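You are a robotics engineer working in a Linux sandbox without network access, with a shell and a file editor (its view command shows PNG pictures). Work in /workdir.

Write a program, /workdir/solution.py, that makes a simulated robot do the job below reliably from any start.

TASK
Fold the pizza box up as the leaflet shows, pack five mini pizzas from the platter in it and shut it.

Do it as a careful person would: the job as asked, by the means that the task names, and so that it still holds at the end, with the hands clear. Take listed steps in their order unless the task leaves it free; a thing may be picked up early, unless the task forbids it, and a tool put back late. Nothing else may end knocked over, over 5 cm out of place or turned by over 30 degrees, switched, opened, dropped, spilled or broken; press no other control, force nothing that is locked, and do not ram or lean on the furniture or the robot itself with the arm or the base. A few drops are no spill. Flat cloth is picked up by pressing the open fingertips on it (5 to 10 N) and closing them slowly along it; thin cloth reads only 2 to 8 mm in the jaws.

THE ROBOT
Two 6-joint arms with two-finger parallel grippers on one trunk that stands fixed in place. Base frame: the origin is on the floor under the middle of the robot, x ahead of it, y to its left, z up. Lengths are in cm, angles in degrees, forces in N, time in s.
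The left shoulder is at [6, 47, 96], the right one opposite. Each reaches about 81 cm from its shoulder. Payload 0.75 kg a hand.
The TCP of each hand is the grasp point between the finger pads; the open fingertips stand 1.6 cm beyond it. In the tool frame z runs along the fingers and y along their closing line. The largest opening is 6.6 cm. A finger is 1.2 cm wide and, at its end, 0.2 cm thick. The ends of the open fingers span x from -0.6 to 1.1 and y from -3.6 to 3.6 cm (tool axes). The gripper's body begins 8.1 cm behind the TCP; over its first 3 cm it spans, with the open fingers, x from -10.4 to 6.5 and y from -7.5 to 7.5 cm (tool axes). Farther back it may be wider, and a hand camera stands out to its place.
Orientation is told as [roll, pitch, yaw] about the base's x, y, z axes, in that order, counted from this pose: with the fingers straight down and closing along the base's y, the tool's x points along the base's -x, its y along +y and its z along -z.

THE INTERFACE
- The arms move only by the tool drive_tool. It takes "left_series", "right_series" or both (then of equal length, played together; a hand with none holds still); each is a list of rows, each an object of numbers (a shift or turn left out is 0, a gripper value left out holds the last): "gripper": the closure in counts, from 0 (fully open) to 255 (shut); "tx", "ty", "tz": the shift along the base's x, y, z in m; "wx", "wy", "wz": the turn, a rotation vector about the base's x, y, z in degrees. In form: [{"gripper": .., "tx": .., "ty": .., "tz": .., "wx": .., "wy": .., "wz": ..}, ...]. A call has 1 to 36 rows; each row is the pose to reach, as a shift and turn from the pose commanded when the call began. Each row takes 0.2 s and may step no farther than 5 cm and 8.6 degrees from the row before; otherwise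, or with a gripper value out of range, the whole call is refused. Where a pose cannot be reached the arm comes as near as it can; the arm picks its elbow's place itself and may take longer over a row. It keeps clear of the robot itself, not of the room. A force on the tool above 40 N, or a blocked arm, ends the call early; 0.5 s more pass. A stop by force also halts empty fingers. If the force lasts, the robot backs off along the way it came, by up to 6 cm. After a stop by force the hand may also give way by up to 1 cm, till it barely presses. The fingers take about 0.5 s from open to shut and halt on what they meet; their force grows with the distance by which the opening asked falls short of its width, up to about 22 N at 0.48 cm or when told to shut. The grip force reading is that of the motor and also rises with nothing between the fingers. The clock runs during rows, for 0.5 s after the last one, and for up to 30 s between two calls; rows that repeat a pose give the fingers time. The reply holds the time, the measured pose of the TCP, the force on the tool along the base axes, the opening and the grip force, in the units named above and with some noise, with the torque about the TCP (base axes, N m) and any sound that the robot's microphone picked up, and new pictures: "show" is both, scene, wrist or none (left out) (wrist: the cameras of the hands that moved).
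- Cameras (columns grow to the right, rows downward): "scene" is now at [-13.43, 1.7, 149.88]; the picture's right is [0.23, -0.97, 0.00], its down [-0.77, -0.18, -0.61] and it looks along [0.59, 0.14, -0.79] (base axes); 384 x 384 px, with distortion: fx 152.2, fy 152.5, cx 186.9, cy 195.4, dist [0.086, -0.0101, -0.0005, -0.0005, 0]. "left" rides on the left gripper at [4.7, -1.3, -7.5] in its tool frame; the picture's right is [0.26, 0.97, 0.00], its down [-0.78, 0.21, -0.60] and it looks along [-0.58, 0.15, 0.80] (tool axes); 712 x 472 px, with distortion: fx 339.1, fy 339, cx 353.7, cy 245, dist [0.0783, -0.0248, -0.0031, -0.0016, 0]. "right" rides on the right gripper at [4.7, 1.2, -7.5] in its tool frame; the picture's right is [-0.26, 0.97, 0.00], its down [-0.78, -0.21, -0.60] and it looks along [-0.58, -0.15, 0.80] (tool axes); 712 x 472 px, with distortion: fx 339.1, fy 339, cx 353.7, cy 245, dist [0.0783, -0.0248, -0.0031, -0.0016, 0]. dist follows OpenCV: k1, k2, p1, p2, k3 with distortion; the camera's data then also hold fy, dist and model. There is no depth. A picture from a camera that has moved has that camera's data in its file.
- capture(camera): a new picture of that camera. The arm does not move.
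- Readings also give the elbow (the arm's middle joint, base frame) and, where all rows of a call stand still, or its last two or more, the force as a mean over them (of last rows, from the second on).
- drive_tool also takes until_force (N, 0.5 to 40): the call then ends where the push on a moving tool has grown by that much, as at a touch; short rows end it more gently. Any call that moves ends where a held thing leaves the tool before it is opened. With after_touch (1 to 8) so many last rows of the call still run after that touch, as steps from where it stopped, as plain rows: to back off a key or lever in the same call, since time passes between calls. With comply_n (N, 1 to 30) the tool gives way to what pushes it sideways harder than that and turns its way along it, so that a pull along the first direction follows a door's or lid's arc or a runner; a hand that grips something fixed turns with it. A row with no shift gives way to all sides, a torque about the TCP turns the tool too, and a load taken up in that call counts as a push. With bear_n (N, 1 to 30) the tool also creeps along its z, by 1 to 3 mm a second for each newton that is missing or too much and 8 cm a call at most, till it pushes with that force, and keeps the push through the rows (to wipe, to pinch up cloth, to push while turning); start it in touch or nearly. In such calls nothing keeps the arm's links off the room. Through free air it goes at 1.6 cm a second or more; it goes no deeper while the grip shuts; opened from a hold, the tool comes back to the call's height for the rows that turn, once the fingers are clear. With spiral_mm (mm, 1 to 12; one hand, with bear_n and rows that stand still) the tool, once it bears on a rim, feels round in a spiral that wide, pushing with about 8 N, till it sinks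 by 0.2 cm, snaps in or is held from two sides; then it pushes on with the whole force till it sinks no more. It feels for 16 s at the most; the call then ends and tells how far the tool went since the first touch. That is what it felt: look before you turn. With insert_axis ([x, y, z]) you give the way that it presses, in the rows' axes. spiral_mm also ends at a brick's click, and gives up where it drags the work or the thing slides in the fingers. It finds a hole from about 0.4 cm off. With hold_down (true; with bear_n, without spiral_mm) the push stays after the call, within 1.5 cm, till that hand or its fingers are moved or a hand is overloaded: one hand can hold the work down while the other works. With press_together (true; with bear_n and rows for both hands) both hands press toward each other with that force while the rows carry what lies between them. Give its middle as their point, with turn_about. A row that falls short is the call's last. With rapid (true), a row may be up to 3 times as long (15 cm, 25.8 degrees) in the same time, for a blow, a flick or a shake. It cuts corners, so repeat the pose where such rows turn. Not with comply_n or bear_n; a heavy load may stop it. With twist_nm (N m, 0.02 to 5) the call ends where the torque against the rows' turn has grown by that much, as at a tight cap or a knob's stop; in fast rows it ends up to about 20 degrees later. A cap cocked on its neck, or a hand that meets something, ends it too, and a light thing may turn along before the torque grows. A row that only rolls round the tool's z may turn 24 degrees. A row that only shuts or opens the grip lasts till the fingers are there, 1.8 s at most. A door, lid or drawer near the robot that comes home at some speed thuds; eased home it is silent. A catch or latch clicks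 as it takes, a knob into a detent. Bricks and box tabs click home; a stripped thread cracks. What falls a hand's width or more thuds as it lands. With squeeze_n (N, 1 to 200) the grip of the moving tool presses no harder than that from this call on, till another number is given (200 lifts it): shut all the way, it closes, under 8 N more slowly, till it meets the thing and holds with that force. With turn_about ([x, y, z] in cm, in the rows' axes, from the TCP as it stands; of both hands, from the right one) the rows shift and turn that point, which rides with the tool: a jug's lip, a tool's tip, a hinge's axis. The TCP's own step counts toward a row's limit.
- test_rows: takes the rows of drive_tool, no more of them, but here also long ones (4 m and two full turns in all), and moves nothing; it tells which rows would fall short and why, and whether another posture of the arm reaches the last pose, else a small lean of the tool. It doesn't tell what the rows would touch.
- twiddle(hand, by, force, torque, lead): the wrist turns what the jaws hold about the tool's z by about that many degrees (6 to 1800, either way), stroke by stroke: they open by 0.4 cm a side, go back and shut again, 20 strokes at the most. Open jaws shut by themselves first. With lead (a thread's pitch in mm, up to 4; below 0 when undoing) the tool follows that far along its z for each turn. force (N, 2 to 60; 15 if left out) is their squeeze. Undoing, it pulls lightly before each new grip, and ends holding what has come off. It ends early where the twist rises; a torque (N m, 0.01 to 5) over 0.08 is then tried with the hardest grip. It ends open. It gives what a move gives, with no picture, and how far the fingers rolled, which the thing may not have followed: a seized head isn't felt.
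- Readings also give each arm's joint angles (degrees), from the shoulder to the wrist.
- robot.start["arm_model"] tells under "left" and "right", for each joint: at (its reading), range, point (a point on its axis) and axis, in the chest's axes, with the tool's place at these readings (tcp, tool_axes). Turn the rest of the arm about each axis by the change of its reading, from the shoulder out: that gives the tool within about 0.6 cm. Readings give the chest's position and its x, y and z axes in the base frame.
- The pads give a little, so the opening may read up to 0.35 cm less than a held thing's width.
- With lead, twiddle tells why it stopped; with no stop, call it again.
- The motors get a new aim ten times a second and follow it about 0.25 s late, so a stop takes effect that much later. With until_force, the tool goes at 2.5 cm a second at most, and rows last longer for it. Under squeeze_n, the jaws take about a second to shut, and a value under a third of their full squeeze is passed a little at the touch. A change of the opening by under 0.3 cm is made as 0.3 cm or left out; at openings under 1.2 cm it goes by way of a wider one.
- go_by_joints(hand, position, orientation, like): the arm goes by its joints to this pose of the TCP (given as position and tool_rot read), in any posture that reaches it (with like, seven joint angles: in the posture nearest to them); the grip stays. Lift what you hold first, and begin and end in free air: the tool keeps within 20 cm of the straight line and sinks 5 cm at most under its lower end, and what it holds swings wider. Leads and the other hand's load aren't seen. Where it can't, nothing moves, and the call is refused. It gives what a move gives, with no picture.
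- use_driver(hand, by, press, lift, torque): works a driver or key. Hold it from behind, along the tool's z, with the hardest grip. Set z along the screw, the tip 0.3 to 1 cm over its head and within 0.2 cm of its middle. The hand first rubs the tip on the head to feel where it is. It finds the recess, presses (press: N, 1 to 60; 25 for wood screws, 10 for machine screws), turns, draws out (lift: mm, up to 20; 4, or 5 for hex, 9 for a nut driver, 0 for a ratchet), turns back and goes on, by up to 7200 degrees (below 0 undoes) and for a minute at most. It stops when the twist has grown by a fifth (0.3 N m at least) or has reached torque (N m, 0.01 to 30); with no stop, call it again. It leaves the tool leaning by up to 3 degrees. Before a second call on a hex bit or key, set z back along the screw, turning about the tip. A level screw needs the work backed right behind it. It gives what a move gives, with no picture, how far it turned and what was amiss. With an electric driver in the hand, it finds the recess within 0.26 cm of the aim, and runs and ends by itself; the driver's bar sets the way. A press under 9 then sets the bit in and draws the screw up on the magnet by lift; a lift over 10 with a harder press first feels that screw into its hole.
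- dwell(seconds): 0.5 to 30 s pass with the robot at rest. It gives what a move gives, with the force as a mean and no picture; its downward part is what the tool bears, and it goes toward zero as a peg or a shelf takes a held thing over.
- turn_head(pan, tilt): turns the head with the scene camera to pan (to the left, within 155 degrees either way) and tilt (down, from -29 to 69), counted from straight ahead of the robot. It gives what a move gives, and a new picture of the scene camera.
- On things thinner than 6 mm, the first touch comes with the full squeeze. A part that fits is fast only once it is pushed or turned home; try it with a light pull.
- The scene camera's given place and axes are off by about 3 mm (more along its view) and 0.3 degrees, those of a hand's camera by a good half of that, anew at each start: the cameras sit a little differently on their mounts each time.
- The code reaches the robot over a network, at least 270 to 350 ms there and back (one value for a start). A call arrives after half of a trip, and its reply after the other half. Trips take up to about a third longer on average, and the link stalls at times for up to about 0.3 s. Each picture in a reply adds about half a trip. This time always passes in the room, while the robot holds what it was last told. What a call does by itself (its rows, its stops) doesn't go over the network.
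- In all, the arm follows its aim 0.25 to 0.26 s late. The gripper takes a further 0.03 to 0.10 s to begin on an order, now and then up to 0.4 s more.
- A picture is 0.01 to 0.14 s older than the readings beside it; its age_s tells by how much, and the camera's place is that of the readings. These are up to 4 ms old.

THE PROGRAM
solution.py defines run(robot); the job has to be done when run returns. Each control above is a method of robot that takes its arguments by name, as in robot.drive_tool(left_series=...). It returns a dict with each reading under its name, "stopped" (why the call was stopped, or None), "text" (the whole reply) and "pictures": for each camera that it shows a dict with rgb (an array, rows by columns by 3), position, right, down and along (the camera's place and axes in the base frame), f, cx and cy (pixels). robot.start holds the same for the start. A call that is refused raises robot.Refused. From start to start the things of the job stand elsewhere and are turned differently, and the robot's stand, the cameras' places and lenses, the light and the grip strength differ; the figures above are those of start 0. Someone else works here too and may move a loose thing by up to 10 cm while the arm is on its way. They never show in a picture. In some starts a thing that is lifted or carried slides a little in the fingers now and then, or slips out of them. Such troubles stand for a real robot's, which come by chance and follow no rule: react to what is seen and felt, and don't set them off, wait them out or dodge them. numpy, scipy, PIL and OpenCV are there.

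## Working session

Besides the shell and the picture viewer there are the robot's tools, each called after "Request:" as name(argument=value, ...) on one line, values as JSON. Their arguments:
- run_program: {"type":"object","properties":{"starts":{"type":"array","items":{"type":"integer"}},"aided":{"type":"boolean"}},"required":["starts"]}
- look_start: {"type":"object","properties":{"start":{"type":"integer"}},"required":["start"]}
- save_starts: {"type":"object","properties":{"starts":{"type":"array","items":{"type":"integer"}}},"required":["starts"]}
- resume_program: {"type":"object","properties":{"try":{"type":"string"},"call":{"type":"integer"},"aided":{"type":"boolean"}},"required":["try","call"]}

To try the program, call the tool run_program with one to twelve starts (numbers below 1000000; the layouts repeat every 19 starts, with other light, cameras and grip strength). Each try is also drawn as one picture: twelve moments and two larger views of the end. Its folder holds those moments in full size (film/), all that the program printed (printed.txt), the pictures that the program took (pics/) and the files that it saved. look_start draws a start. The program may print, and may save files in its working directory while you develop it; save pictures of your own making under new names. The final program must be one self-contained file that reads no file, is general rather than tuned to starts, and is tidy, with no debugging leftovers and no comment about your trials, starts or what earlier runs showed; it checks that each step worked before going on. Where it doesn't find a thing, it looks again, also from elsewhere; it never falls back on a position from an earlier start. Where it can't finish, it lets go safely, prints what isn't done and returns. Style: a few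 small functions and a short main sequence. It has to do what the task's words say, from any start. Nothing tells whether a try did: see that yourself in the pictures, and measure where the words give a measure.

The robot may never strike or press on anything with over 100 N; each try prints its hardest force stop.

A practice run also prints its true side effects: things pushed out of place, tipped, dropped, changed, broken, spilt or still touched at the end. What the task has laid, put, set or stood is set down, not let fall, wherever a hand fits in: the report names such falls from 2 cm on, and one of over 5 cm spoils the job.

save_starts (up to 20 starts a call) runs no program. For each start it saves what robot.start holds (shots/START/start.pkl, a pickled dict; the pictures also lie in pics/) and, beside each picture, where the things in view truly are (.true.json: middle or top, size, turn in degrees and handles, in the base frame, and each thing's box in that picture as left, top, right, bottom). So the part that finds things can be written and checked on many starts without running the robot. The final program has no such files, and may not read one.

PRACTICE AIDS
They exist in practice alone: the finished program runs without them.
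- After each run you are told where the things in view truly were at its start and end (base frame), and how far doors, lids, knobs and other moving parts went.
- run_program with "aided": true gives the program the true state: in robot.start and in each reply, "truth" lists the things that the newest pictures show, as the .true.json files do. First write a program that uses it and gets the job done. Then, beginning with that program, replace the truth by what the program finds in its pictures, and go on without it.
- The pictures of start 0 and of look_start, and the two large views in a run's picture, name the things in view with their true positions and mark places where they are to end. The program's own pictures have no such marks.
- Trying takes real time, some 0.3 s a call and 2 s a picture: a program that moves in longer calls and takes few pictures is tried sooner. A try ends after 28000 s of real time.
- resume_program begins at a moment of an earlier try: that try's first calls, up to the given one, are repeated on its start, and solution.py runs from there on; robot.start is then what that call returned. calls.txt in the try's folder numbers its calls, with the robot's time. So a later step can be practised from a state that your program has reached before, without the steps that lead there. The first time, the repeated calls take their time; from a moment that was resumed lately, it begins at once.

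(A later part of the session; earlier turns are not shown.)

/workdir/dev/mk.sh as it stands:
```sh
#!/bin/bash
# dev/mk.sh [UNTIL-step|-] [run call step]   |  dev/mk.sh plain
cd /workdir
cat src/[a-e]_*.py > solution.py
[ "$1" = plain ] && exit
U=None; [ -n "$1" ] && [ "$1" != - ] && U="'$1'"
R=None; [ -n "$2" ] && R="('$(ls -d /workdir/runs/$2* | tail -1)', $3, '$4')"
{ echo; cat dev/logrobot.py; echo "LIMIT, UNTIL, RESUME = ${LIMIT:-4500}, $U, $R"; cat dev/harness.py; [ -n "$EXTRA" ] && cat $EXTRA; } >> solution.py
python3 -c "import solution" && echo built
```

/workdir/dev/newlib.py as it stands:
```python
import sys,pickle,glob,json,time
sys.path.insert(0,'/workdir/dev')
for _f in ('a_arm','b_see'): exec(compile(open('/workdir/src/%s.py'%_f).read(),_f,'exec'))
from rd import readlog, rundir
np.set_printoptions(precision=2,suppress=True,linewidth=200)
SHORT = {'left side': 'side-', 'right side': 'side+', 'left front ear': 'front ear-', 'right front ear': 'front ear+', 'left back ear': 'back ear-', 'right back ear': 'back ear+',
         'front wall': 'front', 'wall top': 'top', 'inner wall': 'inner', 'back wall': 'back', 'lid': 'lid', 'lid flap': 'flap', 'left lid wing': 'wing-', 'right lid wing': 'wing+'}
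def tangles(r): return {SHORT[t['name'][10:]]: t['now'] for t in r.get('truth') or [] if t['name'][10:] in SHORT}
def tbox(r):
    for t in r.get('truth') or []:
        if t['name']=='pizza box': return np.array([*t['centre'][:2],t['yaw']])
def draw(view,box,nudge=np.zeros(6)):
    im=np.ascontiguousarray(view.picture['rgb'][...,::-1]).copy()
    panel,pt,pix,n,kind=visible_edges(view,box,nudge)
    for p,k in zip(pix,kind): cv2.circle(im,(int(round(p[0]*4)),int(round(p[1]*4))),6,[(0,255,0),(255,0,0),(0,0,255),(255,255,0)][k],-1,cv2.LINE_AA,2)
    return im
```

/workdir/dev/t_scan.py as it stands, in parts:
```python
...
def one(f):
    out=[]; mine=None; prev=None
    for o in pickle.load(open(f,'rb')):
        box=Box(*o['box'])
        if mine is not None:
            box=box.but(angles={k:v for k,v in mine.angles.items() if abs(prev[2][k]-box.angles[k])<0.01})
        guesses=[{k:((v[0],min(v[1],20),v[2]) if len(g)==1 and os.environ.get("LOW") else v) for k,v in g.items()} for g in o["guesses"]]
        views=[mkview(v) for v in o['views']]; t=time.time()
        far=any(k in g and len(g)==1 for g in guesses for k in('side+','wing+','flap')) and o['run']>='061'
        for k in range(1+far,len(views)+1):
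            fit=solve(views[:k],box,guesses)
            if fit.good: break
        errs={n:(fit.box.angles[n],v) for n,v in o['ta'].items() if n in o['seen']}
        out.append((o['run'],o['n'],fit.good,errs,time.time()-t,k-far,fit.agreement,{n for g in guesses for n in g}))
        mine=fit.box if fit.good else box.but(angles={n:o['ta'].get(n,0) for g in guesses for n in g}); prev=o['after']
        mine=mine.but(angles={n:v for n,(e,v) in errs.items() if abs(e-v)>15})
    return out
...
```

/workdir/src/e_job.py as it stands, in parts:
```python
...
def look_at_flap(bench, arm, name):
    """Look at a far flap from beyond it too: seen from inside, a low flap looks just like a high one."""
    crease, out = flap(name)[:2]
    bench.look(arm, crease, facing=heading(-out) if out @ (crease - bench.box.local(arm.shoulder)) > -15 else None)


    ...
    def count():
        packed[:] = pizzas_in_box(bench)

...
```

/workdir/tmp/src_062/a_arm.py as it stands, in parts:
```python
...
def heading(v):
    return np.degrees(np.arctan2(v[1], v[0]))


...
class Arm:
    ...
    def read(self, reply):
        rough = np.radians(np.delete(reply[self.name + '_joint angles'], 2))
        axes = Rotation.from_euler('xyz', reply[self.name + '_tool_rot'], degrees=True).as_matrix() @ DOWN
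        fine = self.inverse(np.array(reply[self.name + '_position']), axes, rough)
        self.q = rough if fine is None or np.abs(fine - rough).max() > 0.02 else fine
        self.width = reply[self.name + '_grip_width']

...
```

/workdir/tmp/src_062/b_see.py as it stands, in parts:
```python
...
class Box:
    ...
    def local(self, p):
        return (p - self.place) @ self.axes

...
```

```bash
cd /workdir/dev; python3 t_scan.py 062; grep -h "wing-" ../runs/062_start{22,24,28,32}/dev.txt | grep look_at | cut -d'|' -f2 | sed 's/.*\(wing- [-0-9]*\/[-0-9?]*\).*/\1/' | tr '\n' ';'; grep -h " tuck " ../runs/062_*/dev.txt | grep -o "fe- [0-9/]*" | tr '\n' ';'
```

```text
461 looks, good 460 first 456 time 0.47 unsure errs>3,6,12: [86, 36, 15] of 414 others [415, 130, 10] of 2014
BAD 62_32#44(0.29)
62_12#159 front ear- 86/72; 62_12#204 inner 49/57; 62_12#330 wing- 77/37; 62_12#342 wing- 74/37; 62_12#355 wing- 68/37; 62_12#363 wing- 93/37; 62_16#102 side- -1/11; 62_16#196 front ear- 86/74; 62_16#359 wing- -3/9; 62_2#216 front ear- 92/72; 62_2#301 wing+ 32/39; 62_2#355 wing- 9/15; 62_2#489 lid 86/94; 62_22#169 front ear- 90/73; 62_22#214 top 42/48 inner 48/57; 62_22#346 wing- 91/81; 62_22#440 lid 73/67; 62_22#464 lid 86/94; 62_24#191 front ear- 90/76; 62_24#311 wing- -1/5; 62_24#327 wing- -1/15; 62_24#362 wing- 91/81; 62_25#181 front ear- 94/76; 62_25#331 wing- 9/16; 62_25#472 lid 86/94; 62_28#177 front ear- 90/75; 62_28#270 flap 7/14; 62_28#297 wing- -1/8; 62_28#324 wing- 88/78; 62_32#189 front ear- 94/74; 62_32#462 lid 85/94; 62_34#174 front ear- 95/74; 62_34#325 wing- 1/8; 62_37#197 front ear- 94/74; 62_37#344 wing- 1/10
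wing- 11/13;wing- 32/33;wing- 76/81;wing- 96/96;wing- 2/5;wing- 2/15;wing- 21/23;wing- 40/42;wing- 80/81;wing- 92/95;wing- 5/8;wing- 15/18;wing- 32/34;wing- 75/78;wing- 92/95;wing- 13/15;wing- 35/37;wing- 79/82;wing- 94/97;fe- 72/72;fe- 75/74;fe- 73/72;fe- 74/73;fe- 77/76;fe- 76/76;fe- 75/75;fe- 74/74;fe- 74/74;fe- 74/74;
```

```bash
cd /workdir/dev; sed -i "s/far=any(k in g and len(g)==1 for g in guesses for k in('side+','wing+','flap')) and o\['run'\]>='061'/far=any(guesses) and len(views)>1/" t_scan.py; LOW=1 python3 t_scan.py 062
```

```text
461 looks, good 459 first 456 time 0.66 unsure errs>3,6,12: [56, 13, 6] of 407 others [312, 61, 2] of 2012
BAD 62_24#238(0.19) 62_32#44(0.29)
62_12#204 top 57/48 inner 49/57; 62_12#330 wing- 78/37; 62_12#363 wing- 94/37; 62_16#386 wing- 112/95; 62_2#489 lid 86/94; 62_22#214 top 42/48 inner 48/57; 62_22#464 lid 86/94; 62_24#327 wing- -1/15; 62_25#472 lid 86/94; 62_28#324 wing- 95/78; 62_34#352 wing- 97/81
```

```bash
cd /workdir; python3 - <<'E'
def sub(f, a, b):
    s=open(f).read(); assert s.count(a)==1,(f,a,s.count(a)); open(f,'w').write(s.replace(a,b))
J='src/e_job.py'
sub(J,'''    """Look at a far flap from beyond it too: seen from inside, a low flap looks just like a high one."""''','''    """Look at a flap from both its sides: from one alone, a low flap looks much like a high one."""''')
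sub(J,"facing=heading(-out) if out @ (crease - bench.box.local(arm.shoulder)) > -15 else None)","facing=heading(-out if out @ (crease - bench.box.local(arm.shoulder)) > -15 else out))")
E
python3 dev/mock.py 2 6 2>&1 | cut -c1-150 | tail -40; cat dev/logrobot.py; cat dev/sum.sh; cat dev/seq.py
```

```text
start 2
        (choice 3) nick/look_at_flap
        (choice 3) curl/look_at_flap
        (choice 3) curl/look_at_flap
        (choice 3) curl/look_at_flap
        (choice 4) tuck_ears/tuck_ear
        (choice 4) raise_front
        (choice 3) one_more/aim_at_pizza
2 done calls 428 clock 1226 pics 99 
start 6
        (choice 4) lay_out/take_shots
        (choice 2) lay_out/take_shots
        (choice 2) lay_out/take_shots
        (choice 3) lay_out/take_shots
        (choice 3) nick/look_at_flap
        (choice 3) curl/look_at_flap
        (choice 3) curl/look_at_flap
        (choice 3) curl/look_at_flap
        (choice 4) tuck_ears/tuck_ear
        (choice 4) raise_front
        (choice 3) one_more/aim_at_pizza
6 done calls 423 clock 1210 pics 98 
import pickle, cv2, threading, os, time, sys
class Log:
    def __init__(self, robot, limit=3000):
        self.r = robot; self.Refused = robot.Refused; self.start = robot.start; self.f = open('log.pkl', 'wb'); self.n = 0
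        self.note = {}; self.t0 = time.time(); self.idle = time.time(); self.limit = limit
        threading.Thread(target=self.watch, daemon=True).start()
        self.put('start', {}, robot.start)
    def watch(self):
        ev = threading.Event()
        while True:
            ev.wait(5)
            if (self.idle and time.time() - self.idle > 240) or time.time() - self.t0 > self.limit + 200:
                print('WATCHDOG', flush=True); os._exit(3)
    def put(self, name, kw, rep):
        rep = dict(rep); rep.pop('text', None) if name == 'capture' else None
        rep['pictures'] = {c: {**p, 'rgb': cv2.imencode('.jpg', p['rgb'], [1, 97, 7, 0x111111])[1]} for c, p in (rep.get('pictures') or {}).items()}
        pickle.dump(dict(n=self.n, name=name, kw=kw, rep=rep, note=self.note, real=time.time() - self.t0), self.f); self.f.flush(); self.note = {}; self.n += 1
    def __getattr__(self, name):
        def call(**kw):
            if time.time() - self.t0 > self.limit: raise SystemExit('real-time limit')
            self.idle = None
            try: rep = getattr(self.r, name)(**kw)
            finally: self.idle = time.time()
            self.put(name, kw, rep); return rep
        return call
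#!/bin/bash
cd /workdir; for d in runs/$1*; do echo -n "${d##*start}: "; grep -E "^== (raise_sides|roll|shut)|Trying|Stopped|Traceback|not in" $d/dev.txt | sed 's/== //; s/Trying again to /RETRY /; s/the force on the tool passed its limit at/F>/; s/(the readings.*//; s/stopped in //; s/ at #/#/; s/Not done.*//' | cut -c1-110 | tr '\n' ';'; echo; done
"""seq.py RUNPREFIX [keys]: per start, estimate/truth after each look, for the first unsure crease"""
import sys,glob,re
keys=sys.argv[2].split(',') if len(sys.argv)>2 else ['inner','side-','side+','wing+','flap','wing-']
for d in sorted(glob.glob('/workdir/runs/%s*'%sys.argv[1])):
    seq={k:[] for k in keys}
    for l in open(d+'/dev.txt'):
        m=re.match(r'#(\d+) \d+s (\w+) .*\| (.*)',l)
        if not m or m[2] not in ('once','look_at_flap','push_over','tuck','lift','roll'): continue
        pairs=dict(re.findall(r'(\S+) (-?\d+/\S+)',m[3]))
        for k in keys:
            if k in pairs and (not seq[k] or seq[k][-1].split('/')[0]!=pairs[k].split('/')[0] or len(pairs)<3): seq[k].append(pairs[k].replace('-0','0'))
    print(d.split('start')[1], ' | '.join(k+' '+' '.join(v) for k,v in seq.items() if v))
```

```bash
cd /workdir; sed -i "s/not in ('once','look_at_flap','push_over','tuck','lift','roll')/in ('search','slide','swing','recover')/" dev/seq.py; sed -i 's/(raise_sides|roll|shut)/(raise_sides|roll|pack|shut)/' dev/sum.sh; LIMIT=3300 dev/mk.sh -
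```

```text
built
```

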